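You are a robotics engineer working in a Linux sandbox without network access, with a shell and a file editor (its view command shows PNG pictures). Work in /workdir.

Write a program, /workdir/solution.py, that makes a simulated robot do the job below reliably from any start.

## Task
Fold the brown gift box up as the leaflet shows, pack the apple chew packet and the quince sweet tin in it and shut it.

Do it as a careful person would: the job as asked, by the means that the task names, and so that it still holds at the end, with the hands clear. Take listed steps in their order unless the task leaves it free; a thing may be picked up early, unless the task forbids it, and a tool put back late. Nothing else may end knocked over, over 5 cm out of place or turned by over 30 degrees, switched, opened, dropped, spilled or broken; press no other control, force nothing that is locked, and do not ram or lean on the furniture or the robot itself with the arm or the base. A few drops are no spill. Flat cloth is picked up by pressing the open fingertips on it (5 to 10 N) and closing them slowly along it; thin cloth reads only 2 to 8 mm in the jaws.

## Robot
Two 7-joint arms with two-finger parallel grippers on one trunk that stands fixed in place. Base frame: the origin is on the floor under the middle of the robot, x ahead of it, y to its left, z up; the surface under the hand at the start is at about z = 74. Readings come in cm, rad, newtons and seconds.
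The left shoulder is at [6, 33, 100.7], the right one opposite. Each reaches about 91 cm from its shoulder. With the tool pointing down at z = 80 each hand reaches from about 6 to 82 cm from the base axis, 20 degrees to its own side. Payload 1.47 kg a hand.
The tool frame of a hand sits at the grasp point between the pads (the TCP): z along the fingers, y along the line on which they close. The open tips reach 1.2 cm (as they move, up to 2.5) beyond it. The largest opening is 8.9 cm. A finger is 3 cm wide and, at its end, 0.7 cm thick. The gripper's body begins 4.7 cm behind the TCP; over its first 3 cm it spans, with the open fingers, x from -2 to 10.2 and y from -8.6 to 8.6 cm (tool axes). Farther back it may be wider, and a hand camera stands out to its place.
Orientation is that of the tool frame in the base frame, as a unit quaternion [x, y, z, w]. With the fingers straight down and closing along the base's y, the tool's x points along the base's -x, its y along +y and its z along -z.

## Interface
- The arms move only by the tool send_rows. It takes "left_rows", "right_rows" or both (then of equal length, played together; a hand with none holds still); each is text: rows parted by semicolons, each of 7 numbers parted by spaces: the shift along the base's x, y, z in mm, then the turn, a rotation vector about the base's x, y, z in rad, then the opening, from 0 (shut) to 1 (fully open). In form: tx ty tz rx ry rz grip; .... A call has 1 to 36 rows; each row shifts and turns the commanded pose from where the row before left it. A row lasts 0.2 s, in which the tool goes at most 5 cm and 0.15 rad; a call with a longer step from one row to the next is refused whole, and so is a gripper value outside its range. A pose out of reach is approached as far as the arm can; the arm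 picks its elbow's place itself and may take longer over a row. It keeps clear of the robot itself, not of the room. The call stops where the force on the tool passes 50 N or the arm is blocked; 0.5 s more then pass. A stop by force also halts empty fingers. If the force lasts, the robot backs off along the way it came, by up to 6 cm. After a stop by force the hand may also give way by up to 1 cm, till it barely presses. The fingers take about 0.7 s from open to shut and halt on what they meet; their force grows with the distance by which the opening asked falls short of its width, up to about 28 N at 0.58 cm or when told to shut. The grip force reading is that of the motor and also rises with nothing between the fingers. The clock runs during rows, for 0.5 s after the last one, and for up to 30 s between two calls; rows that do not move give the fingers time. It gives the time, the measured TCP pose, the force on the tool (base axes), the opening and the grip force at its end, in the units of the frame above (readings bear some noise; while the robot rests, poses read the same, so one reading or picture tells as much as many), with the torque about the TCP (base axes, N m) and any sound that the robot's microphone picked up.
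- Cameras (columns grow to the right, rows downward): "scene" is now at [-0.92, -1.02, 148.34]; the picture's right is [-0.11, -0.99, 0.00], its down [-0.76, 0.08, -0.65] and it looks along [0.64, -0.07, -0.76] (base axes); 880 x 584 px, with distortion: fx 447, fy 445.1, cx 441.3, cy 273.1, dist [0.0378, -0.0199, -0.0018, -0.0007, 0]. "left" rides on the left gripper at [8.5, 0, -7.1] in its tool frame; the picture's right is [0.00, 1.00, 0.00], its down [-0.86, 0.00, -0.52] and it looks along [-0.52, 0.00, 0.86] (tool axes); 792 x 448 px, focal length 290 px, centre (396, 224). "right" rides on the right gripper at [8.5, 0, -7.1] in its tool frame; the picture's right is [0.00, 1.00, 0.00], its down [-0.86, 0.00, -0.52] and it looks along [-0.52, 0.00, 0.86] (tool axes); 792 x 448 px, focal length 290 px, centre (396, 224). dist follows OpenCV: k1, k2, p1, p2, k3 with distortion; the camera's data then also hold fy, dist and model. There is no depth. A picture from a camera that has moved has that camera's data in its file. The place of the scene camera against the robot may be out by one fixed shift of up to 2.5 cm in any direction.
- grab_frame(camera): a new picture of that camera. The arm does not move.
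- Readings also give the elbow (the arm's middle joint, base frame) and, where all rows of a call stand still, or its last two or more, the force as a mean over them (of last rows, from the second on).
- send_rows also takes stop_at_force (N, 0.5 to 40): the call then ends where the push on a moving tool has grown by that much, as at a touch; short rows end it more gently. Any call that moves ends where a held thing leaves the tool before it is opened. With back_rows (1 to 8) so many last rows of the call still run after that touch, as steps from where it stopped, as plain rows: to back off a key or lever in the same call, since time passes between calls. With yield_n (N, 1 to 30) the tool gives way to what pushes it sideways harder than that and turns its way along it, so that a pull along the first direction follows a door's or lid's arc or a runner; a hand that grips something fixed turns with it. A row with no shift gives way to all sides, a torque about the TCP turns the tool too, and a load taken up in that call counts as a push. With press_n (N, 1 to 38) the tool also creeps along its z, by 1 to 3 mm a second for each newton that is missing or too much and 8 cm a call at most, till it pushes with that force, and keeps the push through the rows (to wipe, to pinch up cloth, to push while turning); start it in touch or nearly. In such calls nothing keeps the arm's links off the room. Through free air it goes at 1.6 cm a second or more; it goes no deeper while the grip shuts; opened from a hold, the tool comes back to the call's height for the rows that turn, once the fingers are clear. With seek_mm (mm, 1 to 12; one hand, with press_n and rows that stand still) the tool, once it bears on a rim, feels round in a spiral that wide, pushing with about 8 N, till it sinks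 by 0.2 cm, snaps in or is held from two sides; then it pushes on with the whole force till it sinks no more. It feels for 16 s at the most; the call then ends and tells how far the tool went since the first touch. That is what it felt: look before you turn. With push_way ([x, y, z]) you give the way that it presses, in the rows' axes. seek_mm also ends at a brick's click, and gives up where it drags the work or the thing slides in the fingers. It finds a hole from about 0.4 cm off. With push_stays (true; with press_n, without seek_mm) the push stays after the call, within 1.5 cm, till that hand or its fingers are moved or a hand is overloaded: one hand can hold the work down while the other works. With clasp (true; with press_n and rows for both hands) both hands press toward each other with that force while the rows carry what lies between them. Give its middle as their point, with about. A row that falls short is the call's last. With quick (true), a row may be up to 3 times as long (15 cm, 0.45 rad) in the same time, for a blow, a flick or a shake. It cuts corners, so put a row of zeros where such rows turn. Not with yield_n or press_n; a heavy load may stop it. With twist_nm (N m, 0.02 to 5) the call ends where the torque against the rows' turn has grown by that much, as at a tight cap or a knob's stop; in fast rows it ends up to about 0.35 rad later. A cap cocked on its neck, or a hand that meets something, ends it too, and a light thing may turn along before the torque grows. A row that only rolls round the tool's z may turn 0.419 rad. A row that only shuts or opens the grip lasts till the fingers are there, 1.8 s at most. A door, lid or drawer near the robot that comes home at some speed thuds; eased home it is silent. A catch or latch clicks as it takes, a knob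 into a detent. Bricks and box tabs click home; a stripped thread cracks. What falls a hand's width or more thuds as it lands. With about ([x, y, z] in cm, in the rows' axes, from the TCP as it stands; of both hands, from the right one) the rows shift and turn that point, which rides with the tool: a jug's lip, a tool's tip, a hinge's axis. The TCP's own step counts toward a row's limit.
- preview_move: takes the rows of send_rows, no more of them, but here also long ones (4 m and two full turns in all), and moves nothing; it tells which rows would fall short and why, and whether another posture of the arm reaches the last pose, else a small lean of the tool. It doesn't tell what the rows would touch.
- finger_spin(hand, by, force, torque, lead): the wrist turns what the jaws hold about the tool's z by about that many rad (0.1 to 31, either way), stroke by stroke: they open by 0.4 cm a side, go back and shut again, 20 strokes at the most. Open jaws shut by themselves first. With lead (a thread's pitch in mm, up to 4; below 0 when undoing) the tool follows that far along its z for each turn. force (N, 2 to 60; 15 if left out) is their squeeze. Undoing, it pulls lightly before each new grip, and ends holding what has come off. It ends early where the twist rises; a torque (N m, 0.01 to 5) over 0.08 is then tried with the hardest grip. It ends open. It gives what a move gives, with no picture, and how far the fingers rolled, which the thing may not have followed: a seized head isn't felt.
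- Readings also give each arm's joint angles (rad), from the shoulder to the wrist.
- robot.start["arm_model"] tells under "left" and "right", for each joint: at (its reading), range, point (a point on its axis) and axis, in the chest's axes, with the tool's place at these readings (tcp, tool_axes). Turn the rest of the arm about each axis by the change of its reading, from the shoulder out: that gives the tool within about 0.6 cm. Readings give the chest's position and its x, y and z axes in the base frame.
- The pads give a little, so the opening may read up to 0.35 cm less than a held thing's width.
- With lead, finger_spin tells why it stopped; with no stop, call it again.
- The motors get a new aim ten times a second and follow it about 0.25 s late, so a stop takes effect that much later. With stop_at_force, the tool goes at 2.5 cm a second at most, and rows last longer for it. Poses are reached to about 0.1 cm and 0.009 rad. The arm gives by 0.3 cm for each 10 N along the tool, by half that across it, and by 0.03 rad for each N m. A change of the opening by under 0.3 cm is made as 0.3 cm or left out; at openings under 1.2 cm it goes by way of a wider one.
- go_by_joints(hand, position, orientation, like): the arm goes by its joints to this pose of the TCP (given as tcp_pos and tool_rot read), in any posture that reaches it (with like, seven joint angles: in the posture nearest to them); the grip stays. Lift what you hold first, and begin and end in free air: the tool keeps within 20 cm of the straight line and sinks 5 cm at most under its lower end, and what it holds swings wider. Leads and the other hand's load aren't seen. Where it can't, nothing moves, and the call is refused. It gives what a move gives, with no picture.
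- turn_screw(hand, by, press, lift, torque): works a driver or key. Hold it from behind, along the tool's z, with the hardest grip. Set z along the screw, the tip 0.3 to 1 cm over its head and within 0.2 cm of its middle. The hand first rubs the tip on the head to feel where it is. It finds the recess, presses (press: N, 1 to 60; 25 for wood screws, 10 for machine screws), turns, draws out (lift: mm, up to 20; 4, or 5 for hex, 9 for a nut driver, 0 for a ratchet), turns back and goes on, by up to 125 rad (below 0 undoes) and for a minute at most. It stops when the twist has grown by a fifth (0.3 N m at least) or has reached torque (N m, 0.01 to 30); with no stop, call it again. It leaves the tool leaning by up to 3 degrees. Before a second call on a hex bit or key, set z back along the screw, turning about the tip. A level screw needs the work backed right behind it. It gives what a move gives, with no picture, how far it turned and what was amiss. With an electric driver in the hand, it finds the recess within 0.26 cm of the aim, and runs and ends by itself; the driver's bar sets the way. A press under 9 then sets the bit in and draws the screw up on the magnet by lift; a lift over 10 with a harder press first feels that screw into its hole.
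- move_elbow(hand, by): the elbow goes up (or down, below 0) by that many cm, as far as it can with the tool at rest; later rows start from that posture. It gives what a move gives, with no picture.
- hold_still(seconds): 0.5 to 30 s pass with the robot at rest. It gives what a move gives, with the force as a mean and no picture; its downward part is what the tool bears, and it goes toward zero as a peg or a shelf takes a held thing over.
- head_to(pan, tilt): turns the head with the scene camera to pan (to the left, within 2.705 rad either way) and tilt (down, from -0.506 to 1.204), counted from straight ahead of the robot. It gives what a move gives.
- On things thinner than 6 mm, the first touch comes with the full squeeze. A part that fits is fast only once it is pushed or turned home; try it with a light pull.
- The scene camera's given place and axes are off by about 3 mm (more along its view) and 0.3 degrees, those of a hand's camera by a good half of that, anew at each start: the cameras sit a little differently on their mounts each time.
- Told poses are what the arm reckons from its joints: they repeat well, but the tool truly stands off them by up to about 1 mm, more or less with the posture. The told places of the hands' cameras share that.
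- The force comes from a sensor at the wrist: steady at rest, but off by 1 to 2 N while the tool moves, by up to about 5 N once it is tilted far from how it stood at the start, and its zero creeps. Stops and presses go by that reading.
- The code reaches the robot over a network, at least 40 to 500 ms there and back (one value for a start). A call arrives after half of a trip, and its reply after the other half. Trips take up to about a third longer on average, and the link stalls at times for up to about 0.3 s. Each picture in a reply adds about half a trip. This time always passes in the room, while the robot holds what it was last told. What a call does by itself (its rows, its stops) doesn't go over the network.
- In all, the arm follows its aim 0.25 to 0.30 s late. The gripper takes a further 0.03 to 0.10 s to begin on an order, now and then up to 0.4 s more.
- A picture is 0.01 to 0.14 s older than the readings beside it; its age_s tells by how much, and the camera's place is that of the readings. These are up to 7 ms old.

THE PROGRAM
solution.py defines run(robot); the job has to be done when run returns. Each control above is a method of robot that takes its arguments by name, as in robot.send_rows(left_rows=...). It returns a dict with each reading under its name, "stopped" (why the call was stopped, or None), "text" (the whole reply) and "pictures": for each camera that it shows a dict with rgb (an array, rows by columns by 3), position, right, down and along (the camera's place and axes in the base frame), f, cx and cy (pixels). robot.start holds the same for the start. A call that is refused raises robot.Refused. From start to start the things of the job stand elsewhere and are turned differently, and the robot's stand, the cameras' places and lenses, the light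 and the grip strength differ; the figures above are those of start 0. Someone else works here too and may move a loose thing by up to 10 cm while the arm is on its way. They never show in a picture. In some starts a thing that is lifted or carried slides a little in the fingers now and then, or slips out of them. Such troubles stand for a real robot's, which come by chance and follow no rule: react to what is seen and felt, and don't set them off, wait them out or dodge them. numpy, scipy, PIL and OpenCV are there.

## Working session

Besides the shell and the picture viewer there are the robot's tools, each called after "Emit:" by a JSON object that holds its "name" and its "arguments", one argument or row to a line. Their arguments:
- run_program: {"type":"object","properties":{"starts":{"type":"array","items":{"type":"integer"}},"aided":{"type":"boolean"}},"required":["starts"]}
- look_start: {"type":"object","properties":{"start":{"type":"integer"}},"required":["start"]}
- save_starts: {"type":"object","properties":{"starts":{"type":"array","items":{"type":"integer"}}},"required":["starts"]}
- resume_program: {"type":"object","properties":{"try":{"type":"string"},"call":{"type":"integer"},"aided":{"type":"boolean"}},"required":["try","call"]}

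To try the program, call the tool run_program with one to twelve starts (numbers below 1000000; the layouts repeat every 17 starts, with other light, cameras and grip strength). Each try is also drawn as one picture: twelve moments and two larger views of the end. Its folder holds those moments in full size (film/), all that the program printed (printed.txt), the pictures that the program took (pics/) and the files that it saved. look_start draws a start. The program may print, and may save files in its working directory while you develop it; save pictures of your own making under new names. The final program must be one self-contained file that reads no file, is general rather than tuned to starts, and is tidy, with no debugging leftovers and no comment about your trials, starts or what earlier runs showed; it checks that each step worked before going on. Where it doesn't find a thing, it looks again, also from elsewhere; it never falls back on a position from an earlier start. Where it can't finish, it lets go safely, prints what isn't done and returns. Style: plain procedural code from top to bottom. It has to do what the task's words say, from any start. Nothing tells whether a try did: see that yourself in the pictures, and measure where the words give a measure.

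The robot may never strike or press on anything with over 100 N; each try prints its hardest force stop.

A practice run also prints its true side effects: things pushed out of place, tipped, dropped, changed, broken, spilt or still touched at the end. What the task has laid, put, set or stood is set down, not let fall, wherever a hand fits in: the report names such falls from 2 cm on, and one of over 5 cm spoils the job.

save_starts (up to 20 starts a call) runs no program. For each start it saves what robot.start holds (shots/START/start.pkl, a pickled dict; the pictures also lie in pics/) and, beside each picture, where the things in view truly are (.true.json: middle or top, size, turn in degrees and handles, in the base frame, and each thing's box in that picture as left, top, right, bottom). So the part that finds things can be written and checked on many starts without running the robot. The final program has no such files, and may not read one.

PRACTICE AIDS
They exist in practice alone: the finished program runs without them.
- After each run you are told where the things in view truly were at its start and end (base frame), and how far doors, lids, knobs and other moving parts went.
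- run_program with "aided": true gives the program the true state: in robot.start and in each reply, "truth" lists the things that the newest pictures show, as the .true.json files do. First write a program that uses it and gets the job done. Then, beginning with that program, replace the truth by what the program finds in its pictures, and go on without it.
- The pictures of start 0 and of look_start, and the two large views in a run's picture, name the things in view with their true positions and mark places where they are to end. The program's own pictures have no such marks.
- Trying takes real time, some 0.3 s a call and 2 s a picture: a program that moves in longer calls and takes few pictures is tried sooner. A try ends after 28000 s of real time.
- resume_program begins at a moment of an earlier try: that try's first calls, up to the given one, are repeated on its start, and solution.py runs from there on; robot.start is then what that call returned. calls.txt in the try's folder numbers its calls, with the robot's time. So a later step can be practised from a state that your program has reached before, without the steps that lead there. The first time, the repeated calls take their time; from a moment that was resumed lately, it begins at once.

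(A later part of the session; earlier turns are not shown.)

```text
truly, parts that move: brown gift box left back ear turns from 90 (shut) to 0 (open) degrees: 0 at the start, -14.2 to 138.3 on the way, 89.5 at the end; brown gift box left lid wing turns from 90 (shut) to 0 (open) degrees: 0 at the start, 0 to 165.9 on the way, 94.2 at the end; brown gift box left wall top turns from 90 (shut) to 0 (open) degrees: 0 at the start, -0.2 to 99.4 on the way, 93 at the end; brown gift box left inner wall turns from 90 (shut) to 0 (open) degrees: 0 at the start, 0 to 110.3 on the way, 86.3 at the end; brown gift box left outer wall turns from 90 (shut) to 0 (open) degrees: -0 at the start, -0 to 90.5 on the way, 89.6 at the end; brown gift box right front ear turns from 90 (shut) to 0 (open) degrees: -0 at the start, -0 to 138 on the way, 89.5 at the end; brown gift box back wall turns from 90 (shut) to 0 (open) degrees: -0 at the start, -0.4 to 91.3 on the way, 91.2 at the end; brown gift box lid turns from 90 (shut) to 0 (open) degrees: -0 at the start, -50.5 to 91.3 on the way, 91.1 at the end
The box is folded, packed and shut.

start 305: the program ran to its end; ended at 753 s after 315 calls; force stops 0; side effects: none; picture: runs/032_start305/film.png
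truly, at the start (base frame, cm): brown gift box middle [55.2, -6.9, 74.1], turned -90.0 degrees; apple chew packet middle [65.4, -36.3, 74.9], turned -179.0 degrees; brown gift box inside top [55.6, -6.9, 74.3], turned -90.0 degrees; quince sweet tin middle [67.7, 38.2, 74.9], turned 6.0 degrees; brown gift box right front ear middle [46.8, -17.7, 74.1], turned to -0.0 degrees (shut 90.0, open 0.0); brown gift box right outer wall middle [55.1, -18.8, 74.1], turned to -0.0 degrees (shut 90.0, open 0.0); brown gift box right wall top middle [55.1, -22.2, 74.1], turned to 0.0 degrees (shut 90.0, open 0.0); brown gift box right inner wall middle [55.1, -25.5, 74.1], turned to 0.0 degrees (shut 90.0, open 0.0); brown gift box front wall middle [46.7, -6.9, 74.1], turned to 0.0 degrees (shut 90.0, open 0.0); brown gift box left inner wall middle [55.2, 11.7, 74.1], turned to 0.0 degrees (shut 90.0, open 0.0); brown gift box right back ear middle [63.5, -17.8, 74.1], turned to 0.0 degrees (shut 90.0, open 0.0); brown gift box left wall top middle [55.2, 8.4, 74.1], turned to 0.0 degrees (shut 90.0, open 0.0); brown gift box left outer wall middle [55.2, 5.0, 74.1], turned to -0.0 degrees (shut 90.0, open 0.0); brown gift box left front ear middle [46.9, 4.0, 74.1], turned to -0.0 degrees (shut 90.0, open 0.0); brown gift box back wall middle [63.6, -6.9, 74.1], turned to -0.0 degrees (shut 90.0, open 0.0); brown gift box right lid wing middle [71.9, -16.8, 74.1], turned to 0.0 degrees (shut 90.0, open 0.0)
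truly, at the end (base frame, cm): brown gift box middle [53.6, -0.1, 74.1], turned -91.0 degrees; apple chew packet middle [54.0, -0.1, 75.2], turned -92.0 degrees; brown gift box inside top [54.0, -0.1, 74.3], turned -91.0 degrees; quince sweet tin middle [53.7, 0.0, 77.0], turned -92.0 degrees; brown gift box right wall top middle [53.4, -8.6, 80.3], turned to 89.1 degrees (shut 90.0, open 0.0); brown gift box left wall top middle [53.8, 8.4, 80.2], turned to 93.1 degrees (shut 90.0, open 0.0); brown gift box right front ear middle [50.3, -8.5, 77.1], turned to 89.5 degrees (shut 90.0, open 0.0); brown gift box right outer wall middle [53.4, -8.9, 77.2], turned to 89.5 degrees (shut 90.0, open 0.0); brown gift box left front ear middle [50.8, 8.5, 77.1], turned to 89.5 degrees (shut 90.0, open 0.0); brown gift box left outer wall middle [53.8, 8.8, 77.2], turned to 89.6 degrees (shut 90.0, open 0.0); brown gift box right inner wall middle [53.4, -8.2, 77.3], turned to 90.2 degrees (shut 90.0, open 0.0); brown gift box right lid wing middle [53.5, -7.7, 77.8], turned to 93.2 degrees (shut 90.0, open 0.0); brown gift box left inner wall middle [53.8, 8.1, 77.2], turned to 86.2 degrees (shut 90.0, open 0.0); brown gift box left lid wing middle [53.9, 7.5, 77.8], turned to 92.1 degrees (shut 90.0, open 0.0); brown gift box lid middle [53.6, -0.1, 80.0], turned to 91.1 degrees (shut 90.0, open 0.0); brown gift box front wall middle [48.2, 0.1, 77.2], turned to 89.2 degrees (shut 90.0, open 0.0)
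truly, parts that move: brown gift box right front ear turns from 90 (shut) to 0 (open) degrees: -0 at the start, -0 to 139.7 on the way, 89.5 at the end; brown gift box right outer wall turns from 90 (shut) to 0 (open) degrees: -0 at the start, -0 to 90.5 on the way, 89.5 at the end; brown gift box right wall top turns from 90 (shut) to 0 (open) degrees: 0 at the start, -0.2 to 94.2 on the way, 89.1 at the end; brown gift box right inner wall turns from 90 (shut) to 0 (open) degrees: 0 at the start, 0 to 116.6 on the way, 90.2 at the end; brown gift box front wall turns from 90 (shut) to 0 (open) degrees: 0 at the start, 0 to 127.1 on the way, 89.2 at the end; brown gift box left inner wall turns from 90 (shut) to 0 (open) degrees: 0 at the start, 0 to 107.2 on the way, 86.2 at the end; brown gift box right back ear turns from 90 (shut) to 0 (open) degrees: 0 at the start, -17.3 to 142.1 on the way, 89.5 at the end; brown gift box left wall top turns from 90 (shut) to 0 (open) degrees: 0 at the start, -0.2 to 99.3 on the way, 93.1 at the end
The box is folded, packed and shut.

start 309: the program ran to its end; ended at 746 s after 308 calls; force stops 0; side effects: none; picture: runs/032_start309/film.png
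truly, at the start (base frame, cm): brown gift box middle [58.5, 4.5, 74.1], turned -94.0 degrees; apple chew packet middle [74.2, -37.3, 74.9], turned -94.0 degrees; brown gift box inside top [58.9, 4.4, 74.3], turned -94.0 degrees; quince sweet tin middle [68.0, 39.0, 74.9], turned -49.0 degrees
truly, at the end (base frame, cm): brown gift box middle [53.8, 0.0, 74.1], turned -90.0 degrees; apple chew packet middle [54.3, 0.1, 75.2], turned -89.0 degrees; brown gift box inside top [54.2, 0.0, 74.3], turned -90.0 degrees; quince sweet tin middle [54.0, 0.2, 77.0], turned -89.0 degrees; brown gift box right wall top middle [53.9, -8.5, 80.2], turned to 90.6 degrees (shut 90.0, open 0.0); brown gift box left wall top middle [53.8, 8.5, 80.2], turned to 93.1 degrees (shut 90.0, open 0.0); brown gift box right front ear middle [50.8, -8.6, 77.1], turned to 89.5 degrees (shut 90.0, open 0.0); brown gift box right outer wall middle [53.9, -8.9, 77.2], turned to 89.5 degrees (shut 90.0, open 0.0); brown gift box left front ear middle [50.7, 8.5, 77.1], turned to 89.5 degrees (shut 90.0, open 0.0); brown gift box left outer wall middle [53.8, 8.8, 77.2], turned to 89.6 degrees (shut 90.0, open 0.0); brown gift box right inner wall middle [53.9, -8.2, 77.2], turned to 88.8 degrees (shut 90.0, open 0.0); brown gift box left inner wall middle [53.8, 8.1, 77.2], turned to 86.2 degrees (shut 90.0, open 0.0); brown gift box right lid wing middle [54.0, -7.4, 77.8], turned to 98.8 degrees (shut 90.0, open 0.0); brown gift box left lid wing middle [53.9, 7.5, 77.8], turned to 95.7 degrees (shut 90.0, open 0.0); brown gift box left back ear middle [56.7, 8.5, 77.0], turned to 89.5 degrees (shut 90.0, open 0.0); brown gift box lid middle [53.9, 0.0, 80.0], turned to 91.3 degrees (shut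 90.0, open 0.0)
truly, parts that move: brown gift box left front ear turns from 90 (shut) to 0 (open) degrees: -0 at the start, -0 to 141.7 on the way, 89.5 at the end; brown gift box left outer wall turns from 90 (shut) to 0 (open) degrees: -0 at the start, -0 to 90.4 on the way, 89.6 at the end; brown gift box left wall top turns from 90 (shut) to 0 (open) degrees: 0 at the start, -0.2 to 99.3 on the way, 93.1 at the end; brown gift box front wall turns from 90 (shut) to 0 (open) degrees: 0 at the start, 0 to 127.3 on the way, 89.2 at the end; brown gift box left inner wall turns from 90 (shut) to 0 (open) degrees: 0 at the start, 0 to 101.2 on the way, 86.2 at the end; brown gift box left back ear turns from 90 (shut) to 0 (open) degrees: 0 at the start, -20 to 138.5 on the way, 89.5 at the end; brown gift box back wall turns from 90 (shut) to 0 (open) degrees: -0 at the start, -0.4 to 145.1 on the way, 91.1 at the end; brown gift box right front ear turns from 90 (shut) to 0 (open) degrees: -0 at the start, -0 to 141.8 on the way, 89.5 at the end
The box is folded, packed and shut.

start 310: the program ran to its end; ended at 695 s after 322 calls; force stops 0; side effects: none; picture: runs/032_start310/film.png
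truly, at the start (base frame, cm): brown gift box middle [53.0, -3.3, 74.1], turned -86.0 degrees; apple chew packet middle [68.3, -38.6, 74.9], turned -50.0 degrees; brown gift box inside top [53.4, -3.3, 74.3], turned -86.0 degrees; quince sweet tin middle [67.9, 26.2, 74.9], turned -172.0 degrees
truly, at the end (base frame, cm): brown gift box middle [54.1, -0.1, 74.1], turned -90.0 degrees; apple chew packet middle [54.6, 0.0, 75.2], turned -90.0 degrees; brown gift box inside top [54.5, -0.1, 74.3], turned -90.0 degrees; quince sweet tin middle [54.5, -0.1, 77.0], turned 90.0 degrees; brown gift box right wall top middle [54.1, -8.6, 80.3], turned to 89.2 degrees (shut 90.0, open 0.0); brown gift box left wall top middle [54.2, 8.5, 80.2], turned to 93.1 degrees (shut 90.0, open 0.0); brown gift box right front ear middle [51.0, -8.6, 77.1], turned to 89.5 degrees (shut 90.0, open 0.0); brown gift box right outer wall middle [54.1, -8.9, 77.2], turned to 89.5 degrees (shut 90.0, open 0.0); brown gift box left front ear middle [51.1, 8.5, 77.1], turned to 89.5 degrees (shut 90.0, open 0.0); brown gift box left outer wall middle [54.2, 8.8, 77.2], turned to 89.6 degrees (shut 90.0, open 0.0); brown gift box right inner wall middle [54.1, -8.2, 77.3], turned to 90.1 degrees (shut 90.0, open 0.0); brown gift box right lid wing middle [54.2, -7.6, 77.8], turned to 95.5 degrees (shut 90.0, open 0.0); brown gift box left inner wall middle [54.2, 8.1, 77.2], turned to 86.2 degrees (shut 90.0, open 0.0); brown gift box left lid wing middle [54.2, 7.5, 77.8], turned to 94.3 degrees (shut 90.0, open 0.0); brown gift box left back ear middle [57.1, 8.4, 77.0], turned to 89.5 degrees (shut 90.0, open 0.0); brown gift box lid middle [54.2, -0.1, 80.0], turned to 91.1 degrees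 (shut 90.0, open 0.0)
truly, parts that move: brown gift box right outer wall turns from 90 (shut) to 0 (open) degrees: -0 at the start, -0 to 90.5 on the way, 89.5 at the end; brown gift box right wall top turns from 90 (shut) to 0 (open) degrees: 0 at the start, -0.2 to 94.1 on the way, 89.2 at the end; brown gift box right front ear turns from 90 (shut) to 0 (open) degrees: -0 at the start, -0 to 141.9 on the way, 89.5 at the end; brown gift box right inner wall turns from 90 (shut) to 0 (open) degrees: 0 at the start, 0 to 116.7 on the way, 90.1 at the end; brown gift box right back ear turns from 90 (shut) to 0 (open) degrees: 0 at the start, -18.3 to 143.7 on the way, 89.5 at the end; brown gift box front wall turns from 90 (shut) to 0 (open) degrees: 0 at the start, 0 to 127 on the way, 89.2 at the end; brown gift box back wall turns from 90 (shut) to 0 (open) degrees: -0 at the start, -0.4 to 144.4 on the way, 91.2 at the end; brown gift box right lid wing turns from 90 (shut) to 0 (open) degrees: 0 at the start, 0 to 166.3 on the way, 95.5 at the end
While packing the quince sweet tin: the quince sweet tin is not in the jaws.
The box is folded, packed and shut.

start 311: the program ran to its end; ended at 746 s after 325 calls; force stops 0; side effects: none; picture: runs/032_start311/film.png
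truly, at the start (base frame, cm): brown gift box middle [54.1, 3.1, 74.1], turned -82.0 degrees; apple chew packet middle [68.2, -43.2, 74.9], turned 88.0 degrees; brown gift box inside top [54.5, 3.1, 74.3], turned -82.0 degrees; quince sweet tin middle [66.3, 33.0, 74.9], turned 58.0 degrees; brown gift box right inner wall middle [56.5, -15.4, 74.1], turned to 0.0 degrees (shut 90.0, open 0.0); brown gift box right wall top middle [56.1, -12.1, 74.1], turned to 0.0 degrees (shut 90.0, open 0.0); brown gift box left inner wall middle [51.7, 21.5, 74.1], turned to 0.0 degrees (shut 90.0, open 0.0); brown gift box left wall top middle [52.1, 18.2, 74.1], turned to 0.0 degrees (shut 90.0, open 0.0); brown gift box right outer wall middle [55.7, -8.7, 74.1], turned to -0.0 degrees (shut 90.0, open 0.0); brown gift box right front ear middle [47.3, -8.8, 74.1], turned to -0.0 degrees (shut 90.0, open 0.0); brown gift box left outer wall middle [52.5, 14.9, 74.1], turned to -0.0 degrees (shut 90.0, open 0.0); brown gift box left front ear middle [44.4, 12.8, 74.1], turned to -0.0 degrees (shut 90.0, open 0.0); brown gift box right back ear middle [63.8, -6.6, 74.1], turned to 0.0 degrees (shut 90.0, open 0.0); brown gift box left back ear middle [60.9, 14.9, 74.1], turned to 0.0 degrees (shut 90.0, open 0.0); brown gift box front wall middle [45.8, 2.0, 74.1], turned to 0.0 degrees (shut 90.0, open 0.0); brown gift box right lid wing middle [72.0, -4.6, 74.1], turned to 0.0 degrees (shut 90.0, open 0.0)
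truly, at the end (base frame, cm): brown gift box middle [53.9, -1.3, 74.1], turned -90.0 degrees; apple chew packet middle [54.5, -1.3, 75.2], turned 90.0 degrees; brown gift box inside top [54.3, -1.2, 74.3], turned -90.0 degrees; quince sweet tin middle [54.4, -1.2, 77.0], turned 90.0 degrees; brown gift box right wall top middle [54.0, -9.8, 80.3], turned to 88.5 degrees (shut 90.0, open 0.0); brown gift box right front ear middle [50.9, -9.8, 77.1], turned to 89.5 degrees (shut 90.0, open 0.0); brown gift box right outer wall middle [54.0, -10.1, 77.2], turned to 89.5 degrees (shut 90.0, open 0.0); brown gift box left wall top middle [53.9, 7.3, 80.2], turned to 93.0 degrees (shut 90.0, open 0.0); brown gift box right inner wall middle [54.0, -9.4, 77.3], turned to 90.8 degrees (shut 90.0, open 0.0); brown gift box right lid wing middle [54.1, -8.6, 77.8], turned to 98.4 degrees (shut 90.0, open 0.0); brown gift box left front ear middle [50.8, 7.2, 77.1], turned to 89.5 degrees (shut 90.0, open 0.0); brown gift box left outer wall middle [53.9, 7.6, 77.2], turned to 89.6 degrees (shut 90.0, open 0.0); brown gift box left inner wall middle [53.9, 6.9, 77.2], turned to 86.3 degrees (shut 90.0, open 0.0); brown gift box left lid wing middle [54.0, 6.1, 77.8], turned to 99.4 degrees (shut 90.0, open 0.0); brown gift box left back ear middle [56.8, 7.3, 77.0], turned to 89.5 degrees (shut 90.0, open 0.0); brown gift box lid middle [54.0, -1.3, 80.0], turned to 91.3 degrees (shut 90.0, open 0.0)
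truly, parts that move: brown gift box right inner wall turns from 90 (shut) to 0 (open) degrees: 0 at the start, 0 to 120.4 on the way, 90.8 at the end; brown gift box right wall top turns from 90 (shut) to 0 (open) degrees: 0 at the start, -0.2 to 94 on the way, 88.5 at the end; brown gift box left inner wall turns from 90 (shut) to 0 (open) degrees: 0 at the start, 0 to 110.3 on the way, 86.3 at the end; brown gift box left wall top turns from 90 (shut) to 0 (open) degrees: 0 at the start, -0.2 to 99.3 on the way, 93 at the end; brown gift box right outer wall turns from 90 (shut) to 0 (open) degrees: -0 at the start, -0 to 90.5 on the way, 89.5 at the end; brown gift box right front ear turns from 90 (shut) to 0 (open) degrees: -0 at the start, -0 to 141.2 on the way, 89.5 at the end; brown gift box left outer wall turns from 90 (shut) to 0 (open) degrees: -0 at the start, -0 to 90.5 on the way, 89.6 at the end; brown gift box left front ear turns from 90 (shut) to 0 (open) degrees: -0 at the start, -0 to 140.8 on the way, 89.5 at the end
The box is folded, packed and shut.

start 314: the program ran to its end; ended at 765 s after 361 calls; force stops 0; side effects: none; picture: runs/032_start314/film.png
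truly, at the start (base frame, cm): brown gift box middle [55.8, -1.7, 74.1], turned -90.0 degrees; apple chew packet middle [68.6, -42.4, 74.9], turned -47.0 degrees; brown gift box inside top [56.2, -1.7, 74.3], turned -90.0 degrees; quince sweet tin middle [63.2, 31.4, 74.9], turned 92.0 degrees; brown gift box right front ear middle [47.5, -12.6, 74.1], turned to -0.0 degrees (shut 90.0, open 0.0); brown gift box left front ear middle [47.5, 9.2, 74.1], turned to -0.0 degrees (shut 90.0, open 0.0); brown gift box left inner wall middle [55.8, 16.9, 74.1], turned to 0.0 degrees (shut 90.0, open 0.0); brown gift box right inner wall middle [55.8, -20.3, 74.1], turned to 0.0 degrees (shut 90.0, open 0.0); brown gift box left wall top middle [55.8, 13.6, 74.1], turned to 0.0 degrees (shut 90.0, open 0.0); brown gift box right wall top middle [55.8, -17.0, 74.1], turned to 0.0 degrees (shut 90.0, open 0.0); brown gift box left outer wall middle [55.8, 10.2, 74.1], turned to -0.0 degrees (shut 90.0, open 0.0); brown gift box right outer wall middle [55.8, -13.6, 74.1], turned to -0.0 degrees (shut 90.0, open 0.0); brown gift box front wall middle [47.4, -1.7, 74.1], turned to 0.0 degrees (shut 90.0, open 0.0); brown gift box left back ear middle [64.1, 9.2, 74.1], turned to 0.0 degrees (shut 90.0, open 0.0); brown gift box right back ear middle [64.1, -12.5, 74.1], turned to 0.0 degrees (shut 90.0, open 0.0); brown gift box back wall middle [64.3, -1.7, 74.1], turned to -0.0 degrees (shut 90.0, open 0.0)
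truly, at the end (base frame, cm): brown gift box middle [53.9, -0.4, 74.1], turned -90.0 degrees; apple chew packet middle [54.4, -0.2, 75.2], turned -89.0 degrees; brown gift box inside top [54.3, -0.4, 74.3], turned -90.0 degrees; quince sweet tin middle [54.2, -0.1, 77.0], turned 90.0 degrees; brown gift box right wall top middle [54.0, -8.9, 80.3], turned to 87.8 degrees (shut 90.0, open 0.0); brown gift box left wall top middle [53.9, 8.1, 80.2], turned to 93.1 degrees (shut 90.0, open 0.0); brown gift box right front ear middle [50.9, -8.9, 77.1], turned to 89.5 degrees (shut 90.0, open 0.0); brown gift box right outer wall middle [54.0, -9.2, 77.2], turned to 89.5 degrees (shut 90.0, open 0.0); brown gift box right inner wall middle [54.0, -8.5, 77.3], turned to 91.5 degrees (shut 90.0, open 0.0); brown gift box left front ear middle [50.8, 8.1, 77.1], turned to 89.5 degrees (shut 90.0, open 0.0); brown gift box right lid wing middle [54.1, -7.8, 77.8], turned to 97.6 degrees (shut 90.0, open 0.0); brown gift box left outer wall middle [53.9, 8.5, 77.2], turned to 89.6 degrees (shut 90.0, open 0.0); brown gift box left inner wall middle [53.9, 7.7, 77.2], turned to 86.2 degrees (shut 90.0, open 0.0); brown gift box left lid wing middle [54.0, 7.0, 77.8], turned to 97.1 degrees (shut 90.0, open 0.0); brown gift box left back ear middle [56.8, 8.1, 77.0], turned to 89.5 degrees (shut 90.0, open 0.0); brown gift box lid middle [54.0, -0.4, 80.0], turned to 91.3 degrees (shut 90.0, open 0.0)
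truly, parts that move: brown gift box right front ear turns from 90 (shut) to 0 (open) degrees: -0 at the start, -0 to 142.1 on the way, 89.5 at the end; brown gift box left front ear turns from 90 (shut) to 0 (open) degrees: -0 at the start, -0 to 141.5 on the way, 89.5 at the end; brown gift box left inner wall turns from 90 (shut) to 0 (open) degrees: 0 at the start, 0 to 103.1 on the way, 86.2 at the end; brown gift box right inner wall turns from 90 (shut) to 0 (open) degrees: 0 at the start, 0 to 119.3 on the way, 91.5 at the end; brown gift box left wall top turns from 90 (shut) to 0 (open) degrees: 0 at the start, -0.2 to 99.2 on the way, 93.1 at the end; brown gift box right wall top turns from 90 (shut) to 0 (open) degrees: 0 at the start, -0.2 to 89 on the way, 87.8 at the end; brown gift box left outer wall turns from 90 (shut) to 0 (open) degrees: -0 at the start, -0 to 90.4 on the way, 89.6 at the end; brown gift box right outer wall turns from 90 (shut) to 0 (open) degrees: -0 at the start, -0 to 90.5 on the way, 89.5 at the end
While packing the apple chew packet: the apple chew packet is not in the jaws.
While packing the quince sweet tin: the quince sweet tin is not in the jaws.
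The box is folded, packed and shut.

start 315: the program ran to its end; ended at 712 s after 320 calls; force stops 0; side effects: none; picture: runs/032_start315/film.png
truly, at the start (base frame, cm): brown gift box middle [52.9, -1.0, 74.1], turned -102.0 degrees; apple chew packet middle [63.1, -40.5, 74.9], turned 57.0 degrees; brown gift box inside top [53.3, -1.1, 74.3], turned -102.0 degrees; quince sweet tin middle [66.2, 30.7, 74.9], turned 154.0 degrees; brown gift box right inner wall middle [49.0, -19.2, 74.1], turned to 0.0 degrees (shut 90.0, open 0.0); brown gift box right back ear middle [58.8, -13.4, 74.1], turned to 0.0 degrees (shut 90.0, open 0.0); brown gift box right wall top middle [49.7, -16.0, 74.1], turned to 0.0 degrees (shut 90.0, open 0.0); brown gift box right lid wing middle [67.2, -14.2, 74.1], turned to 0.0 degrees (shut 90.0, open 0.0); brown gift box left front ear middle [47.0, 11.3, 74.1], turned to -0.0 degrees (shut 90.0, open 0.0); brown gift box right outer wall middle [50.4, -12.7, 74.1], turned to -0.0 degrees (shut 90.0, open 0.0); brown gift box left outer wall middle [55.3, 10.6, 74.1], turned to -0.0 degrees (shut 90.0, open 0.0); brown gift box left wall top middle [56.0, 13.9, 74.1], turned to 0.0 degrees (shut 90.0, open 0.0); brown gift box left inner wall middle [56.7, 17.2, 74.1], turned to 0.0 degrees (shut 90.0, open 0.0); brown gift box front wall middle [44.6, 0.7, 74.1], turned to 0.0 degrees (shut 90.0, open 0.0); brown gift box right front ear middle [42.5, -9.9, 74.1], turned to -0.0 degrees (shut 90.0, open 0.0); brown gift box left back ear middle [63.3, 7.9, 74.1], turned to 0.0 degrees (shut 90.0, open 0.0)
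truly, at the end (base frame, cm): brown gift box middle [53.7, -0.8, 74.1], turned -90.0 degrees; apple chew packet middle [54.1, -0.6, 75.2], turned 90.0 degrees; brown gift box inside top [54.1, -0.8, 74.3], turned -90.0 degrees; quince sweet tin middle [54.1, -0.4, 77.0], turned 90.0 degrees; brown gift box right wall top middle [53.8, -9.3, 80.3], turned to 88.1 degrees (shut 90.0, open 0.0); brown gift box left wall top middle [53.6, 7.7, 80.2], turned to 93.0 degrees (shut 90.0, open 0.0); brown gift box right front ear middle [50.7, -9.3, 77.1], turned to 89.5 degrees (shut 90.0, open 0.0); brown gift box right outer wall middle [53.8, -9.6, 77.2], turned to 89.5 degrees (shut 90.0, open 0.0); brown gift box right inner wall middle [53.8, -8.9, 77.3], turned to 91.3 degrees (shut 90.0, open 0.0); brown gift box right lid wing middle [53.9, -8.1, 77.8], turned to 99.0 degrees (shut 90.0, open 0.0); brown gift box left front ear middle [50.6, 7.7, 77.1], turned to 89.5 degrees (shut 90.0, open 0.0); brown gift box left outer wall middle [53.6, 8.1, 77.2], turned to 89.6 degrees (shut 90.0, open 0.0); brown gift box left inner wall middle [53.6, 7.3, 77.2], turned to 86.3 degrees (shut 90.0, open 0.0); brown gift box left lid wing middle [53.7, 6.7, 77.8], turned to 96.4 degrees (shut 90.0, open 0.0); brown gift box left back ear middle [56.6, 7.7, 77.0], turned to 89.5 degrees (shut 90.0, open 0.0); brown gift box lid middle [53.7, -0.8, 80.0], turned to 91.3 degrees (shut 90.0, open 0.0)
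truly, parts that move: brown gift box right inner wall turns from 90 (shut) to 0 (open) degrees: 0 at the start, 0 to 120.9 on the way, 91.3 at the end; brown gift box right back ear turns from 90 (shut) to 0 (open) degrees: 0 at the start, -16 to 141.2 on the way, 89.5 at the end; brown gift box right wall top turns from 90 (shut) to 0 (open) degrees: 0 at the start, -0.2 to 94 on the way, 88.1 at the end; brown gift box right lid wing turns from 90 (shut) to 0 (open) degrees: 0 at the start, 0 to 169.4 on the way, 99 at the end; brown gift box left front ear turns from 90 (shut) to 0 (open) degrees: -0 at the start, -0 to 144.1 on the way, 89.5 at the end; brown gift box right outer wall turns from 90 (shut) to 0 (open) degrees: -0 at the start, -0 to 90.5 on the way, 89.5 at the end; brown gift box left outer wall turns from 90 (shut) to 0 (open) degrees: -0 at the start, -0 to 90.5 on the way, 89.6 at the end; brown gift box left wall top turns from 90 (shut) to 0 (open) degrees: 0 at the start, -0.2 to 99.3 on the way, 93 at the end
The box is folded, packed and shut.

start 317: the program ran to its end; ended at 747 s after 328 calls; force stops 0; side effects: none; picture: runs/032_start317/film.png
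truly, at the start (base frame, cm): brown gift box middle [54.8, -3.2, 74.1], turned -100.0 degrees; apple chew packet middle [69.4, -40.3, 74.9], turned -56.0 degrees; brown gift box inside top [55.2, -3.3, 74.3], turned -100.0 degrees; quince sweet tin middle [65.6, 28.8, 74.9], turned 170.0 degrees; brown gift box left inner wall middle [58.1, 15.1, 74.1], turned to 0.0 degrees (shut 90.0, open 0.0); brown gift box left wall top middle [57.5, 11.9, 74.1], turned to 0.0 degrees (shut 90.0, open 0.0); brown gift box right inner wall middle [51.6, -21.5, 74.1], turned to 0.0 degrees (shut 90.0, open 0.0); brown gift box right wall top middle [52.2, -18.2, 74.1], turned to 0.0 degrees (shut 90.0, open 0.0); brown gift box left outer wall middle [56.9, 8.5, 74.1], turned to -0.0 degrees (shut 90.0, open 0.0); brown gift box right outer wall middle [52.8, -14.9, 74.1], turned to -0.0 degrees (shut 90.0, open 0.0); brown gift box right front ear middle [44.8, -12.4, 74.1], turned to -0.0 degrees (shut 90.0, open 0.0); brown gift box left back ear middle [64.9, 6.1, 74.1], turned to 0.0 degrees (shut 90.0, open 0.0); brown gift box left front ear middle [48.6, 9.0, 74.1], turned to -0.0 degrees (shut 90.0, open 0.0); brown gift box right back ear middle [61.1, -15.3, 74.1], turned to 0.0 degrees (shut 90.0, open 0.0); brown gift box front wall middle [46.6, -1.7, 74.1], turned to 0.0 degrees (shut 90.0, open 0.0); brown gift box left lid wing middle [73.1, 3.6, 74.1], turned to 0.0 degrees (shut 90.0, open 0.0)
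truly, at the end (base frame, cm): brown gift box middle [54.3, -0.7, 74.1], turned -90.0 degrees; apple chew packet middle [54.9, -0.8, 75.2], turned -90.0 degrees; brown gift box inside top [54.7, -0.7, 74.3], turned -90.0 degrees; quince sweet tin middle [54.8, -0.6, 77.0], turned 91.0 degrees; brown gift box right wall top middle [54.4, -9.2, 80.3], turned to 88.3 degrees (shut 90.0, open 0.0); brown gift box left wall top middle [54.3, 7.8, 80.2], turned to 93.0 degrees (shut 90.0, open 0.0); brown gift box right front ear middle [51.3, -9.2, 77.1], turned to 89.5 degrees (shut 90.0, open 0.0); brown gift box right outer wall middle [54.4, -9.5, 77.2], turned to 89.5 degrees (shut 90.0, open 0.0); brown gift box right inner wall middle [54.4, -8.8, 77.3], turned to 91.1 degrees (shut 90.0, open 0.0); brown gift box right lid wing middle [54.5, -8.1, 77.8], turned to 97.4 degrees (shut 90.0, open 0.0); brown gift box left front ear middle [51.2, 7.8, 77.1], turned to 89.5 degrees (shut 90.0, open 0.0); brown gift box left outer wall middle [54.3, 8.2, 77.2], turned to 89.6 degrees (shut 90.0, open 0.0); brown gift box left inner wall middle [54.3, 7.5, 77.2], turned to 86.3 degrees (shut 90.0, open 0.0); brown gift box left lid wing middle [54.4, 6.7, 77.8], turned to 99.2 degrees (shut 90.0, open 0.0); brown gift box left back ear middle [57.3, 7.8, 77.0], turned to 89.5 degrees (shut 90.0, open 0.0); brown gift box lid middle [54.4, -0.7, 80.0], turned to 91.3 degrees (shut 90.0, open 0.0)
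truly, parts that move: brown gift box left inner wall turns from 90 (shut) to 0 (open) degrees: 0 at the start, 0 to 110.1 on the way, 86.3 at the end; brown gift box left wall top turns from 90 (shut) to 0 (open) degrees: 0 at the start, -0.2 to 99.2 on the way, 93 at the end; brown gift box right inner wall turns from 90 (shut) to 0 (open) degrees: 0 at the start, 0 to 120.3 on the way, 91.1 at the end; brown gift box right wall top turns from 90 (shut) to 0 (open) degrees: 0 at the start, -0.2 to 93.6 on the way, 88.3 at the end; brown gift box left outer wall turns from 90 (shut) to 0 (open) degrees: -0 at the start, -0 to 90.4 on the way, 89.6 at the end; brown gift box right outer wall turns from 90 (shut) to 0 (open) degrees: -0 at the start, -0 to 90.5 on the way, 89.5 at the end; brown gift box right front ear turns from 90 (shut) to 0 (open) degrees: -0 at the start, -0 to 141.5 on the way, 89.5 at the end; brown gift box left back ear turns from 90 (shut) to 0 (open) degrees: 0 at the start, -15.9 to 139.2 on the way, 89.5 at the end
While packing the quince sweet tin: the quince sweet tin is not in the jaws.
The box is folded, packed and shut.

start 318: the program ran to its end; ended at 829 s after 350 calls; force stops 0; side effects: none; picture: runs/032_start318/film.png
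truly, at the start (base frame, cm): brown gift box middle [58.3, 9.1, 74.1], turned -90.0 degrees; apple chew packet middle [62.5, -31.8, 74.9], turned 147.0 degrees; brown gift box inside top [58.7, 9.2, 74.3], turned -90.0 degrees; quince sweet tin middle [68.5, 36.6, 74.9], turned 13.0 degrees; brown gift box right front ear middle [50.0, -1.8, 74.1], turned to -0.0 degrees (shut 90.0, open 0.0); brown gift box right inner wall middle [58.4, -9.5, 74.1], turned to 0.0 degrees (shut 90.0, open 0.0); brown gift box right wall top middle [58.4, -6.1, 74.1], turned to 0.0 degrees (shut 90.0, open 0.0); brown gift box right outer wall middle [58.4, -2.8, 74.1], turned to -0.0 degrees (shut 90.0, open 0.0); brown gift box left front ear middle [49.9, 19.9, 74.1], turned to -0.0 degrees (shut 90.0, open 0.0); brown gift box front wall middle [49.8, 9.1, 74.1], turned to 0.0 degrees (shut 90.0, open 0.0); brown gift box right back ear middle [66.7, -1.7, 74.1], turned to 0.0 degrees (shut 90.0, open 0.0); brown gift box left wall top middle [58.1, 24.4, 74.1], turned to 0.0 degrees (shut 90.0, open 0.0); brown gift box left outer wall middle [58.2, 21.0, 74.1], turned to -0.0 degrees (shut 90.0, open 0.0); brown gift box left inner wall middle [58.1, 27.8, 74.1], turned to 0.0 degrees (shut 90.0, open 0.0); brown gift box back wall middle [66.7, 9.2, 74.1], turned to -0.0 degrees (shut 90.0, open 0.0); brown gift box left back ear middle [66.5, 20.1, 74.1], turned to 0.0 degrees (shut 90.0, open 0.0)
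truly, at the end (base frame, cm): brown gift box middle [54.3, -0.3, 74.1], turned -91.0 degrees; apple chew packet middle [54.9, -0.1, 75.2], turned -91.0 degrees; brown gift box inside top [54.7, -0.3, 74.3], turned -91.0 degrees; quince sweet tin middle [54.6, -0.3, 77.0], turned -92.0 degrees; brown gift box right wall top middle [54.2, -8.8, 80.3], turned to 89.9 degrees (shut 90.0, open 0.0); brown gift box left wall top middle [54.4, 8.2, 80.2], turned to 93.0 degrees (shut 90.0, open 0.0); brown gift box right front ear middle [51.1, -8.8, 77.1], turned to 89.5 degrees (shut 90.0, open 0.0); brown gift box right outer wall middle [54.2, -9.1, 77.2], turned to 89.5 degrees (shut 90.0, open 0.0); brown gift box left front ear middle [51.3, 8.3, 77.1], turned to 89.5 degrees (shut 90.0, open 0.0); brown gift box right inner wall middle [54.2, -8.4, 77.3], turned to 89.4 degrees (shut 90.0, open 0.0); brown gift box left outer wall middle [54.4, 8.6, 77.2], turned to 89.6 degrees (shut 90.0, open 0.0); brown gift box right lid wing middle [54.3, -7.7, 77.8], turned to 96.7 degrees (shut 90.0, open 0.0); brown gift box left inner wall middle [54.4, 7.8, 77.2], turned to 86.3 degrees (shut 90.0, open 0.0); brown gift box left lid wing middle [54.5, 7.1, 77.8], turned to 99.1 degrees (shut 90.0, open 0.0); brown gift box left back ear middle [57.4, 8.2, 77.0], turned to 89.5 degrees (shut 90.0, open 0.0); brown gift box lid middle [54.3, -0.3, 80.0], turned to 91.4 degrees (shut 90.0, open 0.0)
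truly, parts that move: brown gift box right front ear turns from 90 (shut) to 0 (open) degrees: -0 at the start, -0 to 141.7 on the way, 89.5 at the end; brown gift box right inner wall turns from 90 (shut) to 0 (open) degrees: 0 at the start, 0 to 117.2 on the way, 89.4 at the end; brown gift box right wall top turns from 90 (shut) to 0 (open) degrees: 0 at the start, -0.2 to 94.1 on the way, 89.9 at the end; brown gift box right outer wall turns from 90 (shut) to 0 (open) degrees: -0 at the start, -0.4 to 90.5 on the way, 89.5 at the end; brown gift box left front ear turns from 90 (shut) to 0 (open) degrees: -0 at the start, -0 to 141.2 on the way, 89.5 at the end; brown gift box front wall turns from 90 (shut) to 0 (open) degrees: 0 at the start, 0 to 127 on the way, 89.3 at the end; brown gift box right back ear turns from 90 (shut) to 0 (open) degrees: 0 at the start, -18.9 to 142.9 on the way, 89.5 at the end; brown gift box left wall top turns from 90 (shut) to 0 (open) degrees: 0 at the start, -0.2 to 99.4 on the way, 93 at the end
While folding the left side wall: the left tabs have not clicked home.
While packing the quince sweet tin: the quince sweet tin is not in the jaws.
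The box is folded, packed and shut.

start 324: the program ran to its end; ended at 710 s after 312 calls; force stops 0; side effects: none; picture: runs/032_start324/film.png
truly, at the start (base frame, cm): brown gift box middle [53.0, -4.2, 74.1], turned -93.0 degrees; apple chew packet middle [69.1, -38.0, 74.9], turned 141.0 degrees; brown gift box inside top [53.4, -4.3, 74.3], turned -93.0 degrees; quince sweet tin middle [64.0, 34.6, 74.9], turned -3.0 degrees; brown gift box right inner wall middle [52.1, -22.8, 74.1], turned to 0.0 degrees (shut 90.0, open 0.0); brown gift box right wall top middle [52.3, -19.5, 74.1], turned to 0.0 degrees (shut 90.0, open 0.0); brown gift box right front ear middle [44.2, -14.7, 74.1], turned to -0.0 degrees (shut 90.0, open 0.0); brown gift box right outer wall middle [52.5, -16.1, 74.1], turned to -0.0 degrees (shut 90.0, open 0.0); brown gift box right back ear middle [60.8, -15.5, 74.1], turned to 0.0 degrees (shut 90.0, open 0.0); brown gift box front wall middle [44.6, -3.9, 74.1], turned to 0.0 degrees (shut 90.0, open 0.0); brown gift box back wall middle [61.5, -4.6, 74.1], turned to -0.0 degrees (shut 90.0, open 0.0); brown gift box right lid wing middle [69.3, -14.9, 74.1], turned to 0.0 degrees (shut 90.0, open 0.0)
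truly, at the end (base frame, cm): brown gift box middle [53.9, -0.6, 74.1], turned -89.0 degrees; apple chew packet middle [54.5, -0.7, 75.2], turned 91.0 degrees; brown gift box inside top [54.3, -0.6, 74.3], turned -89.0 degrees; quince sweet tin middle [54.1, -0.4, 77.0], turned -89.0 degrees; brown gift box right wall top middle [54.1, -9.1, 80.3], turned to 88.5 degrees (shut 90.0, open 0.0); brown gift box left wall top middle [53.7, 7.9, 80.2], turned to 93.0 degrees (shut 90.0, open 0.0); brown gift box right front ear middle [51.0, -9.2, 77.1], turned to 89.5 degrees (shut 90.0, open 0.0); brown gift box right outer wall middle [54.1, -9.5, 77.2], turned to 89.5 degrees (shut 90.0, open 0.0); brown gift box right inner wall middle [54.1, -8.8, 77.3], turned to 90.8 degrees (shut 90.0, open 0.0); brown gift box right lid wing middle [54.2, -8.0, 77.8], turned to 98.8 degrees (shut 90.0, open 0.0); brown gift box left front ear middle [50.7, 7.8, 77.1], turned to 89.5 degrees (shut 90.0, open 0.0); brown gift box left outer wall middle [53.7, 8.2, 77.2], turned to 89.6 degrees (shut 90.0, open 0.0); brown gift box left inner wall middle [53.7, 7.5, 77.2], turned to 86.3 degrees (shut 90.0, open 0.0); brown gift box left lid wing middle [53.8, 6.8, 77.8], turned to 97.0 degrees (shut 90.0, open 0.0); brown gift box left back ear middle [56.7, 7.9, 77.0], turned to 89.5 degrees (shut 90.0, open 0.0); brown gift box lid middle [53.9, -0.6, 80.0], turned to 91.3 degrees (shut 90.0, open 0.0)
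truly, parts that move: brown gift box right inner wall turns from 90 (shut) to 0 (open) degrees: 0 at the start, 0 to 118.4 on the way, 90.8 at the end; brown gift box right wall top turns from 90 (shut) to 0 (open) degrees: 0 at the start, -0.2 to 94 on the way, 88.5 at the end; brown gift box right front ear turns from 90 (shut) to 0 (open) degrees: -0 at the start, -0 to 141.5 on the way, 89.5 at the end; brown gift box right outer wall turns from 90 (shut) to 0 (open) degrees: -0 at the start, -0.2 to 90.5 on the way, 89.5 at the end; brown gift box right back ear turns from 90 (shut) to 0 (open) degrees: 0 at the start, -18.3 to 140.9 on the way, 89.5 at the end; brown gift box front wall turns from 90 (shut) to 0 (open) degrees: 0 at the start, 0 to 127.7 on the way, 89.2 at the end; brown gift box back wall turns from 90 (shut) to 0 (open) degrees: -0 at the start, -0.4 to 144.4 on the way, 91.1 at the end; brown gift box right lid wing turns from 90 (shut) to 0 (open) degrees: 0 at the start, 0 to 168.9 on the way, 98.8 at the end
The box is folded, packed and shut.
```

```bash
cd /workdir && cp main.py good_032.py; ls runs/032_start310 runs/032_start310/pics | head -80 | tr '\n' ' '; echo; sed -n 255,290p runs/032_start310/calls.txt | cut -c1-200
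```

```text
runs/032_start310: calls.txt film film.png pics printed.txt solution.py  runs/032_start310/pics: 000_left.json 000_left.png 000_right.json 000_right.png 000_scene.json 000_scene.png 005_left.json 005_left.png 006_right.json 006_right.png 012_right.json 012_right.png 013_scene.json 013_scene.png 016_right.json 016_right.png 017_scene.json 017_scene.png 019_scene.json 019_scene.png 022_scene.json 022_scene.png 026_scene.json 026_scene.png 055_scene.json 055_scene.png 056_scene.json 056_scene.png 060_scene.json 060_scene.png 079_scene.json 079_scene.png 080_scene.json 080_scene.png 082_scene.json 082_scene.png 098_scene.json 098_scene.png 100_scene.json 100_scene.png 109_scene.json 109_scene.png 123_scene.json 123_scene.png 134_scene.json 134_scene.png 147_scene.json 147_scene.png 156_scene.json 156_scene.png 158_scene.json 158_scene.png 223_scene.json 223_scene.png 228_scene.json 228_scene.png 233_scene.json 233_scene.png 240_scene.json 240_scene.png 245_scene.json 245_scene.png 271_scene.json 271_scene.png 272_scene.json 272_scene.png 274_right.json 274_right.png 276_right.json 276_right.png 283_scene.json 
255 566.5 s send_rows
256 567.6 s send_rows
257 568.8 s send_rows
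258 568.8 s grab_frame
259 570.4 s send_rows
260 573.3 s send_rows
261 574.9 s go_by_joints
262 575.0 s grab_frame
263 581.9 s send_rows
264 582.0 s grab_frame
265 583.9 s send_rows
266 584.0 s grab_frame
267 584.9 s send_rows
268 588.3 s send_rows
269 589.6 s send_rows
270 590.8 s send_rows
271 591.8 s send_rows
272 593.5 s send_rows
273 595.9 s send_rows
274 597.2 s send_rows
275 598.6 s send_rows
276 600.3 s go_by_joints
277 600.3 s grab_frame
278 606.2 s send_rows
279 606.2 s grab_frame
280 608.1 s send_rows
281 608.2 s grab_frame
282 609.2 s send_rows
283 612.6 s send_rows
284 613.8 s send_rows
285 615.0 s send_rows
286 616.0 s send_rows
287 619.6 s send_rows
288 619.6 s grab_frame
289 625.5 s send_rows
290 628.3 s send_rows
```

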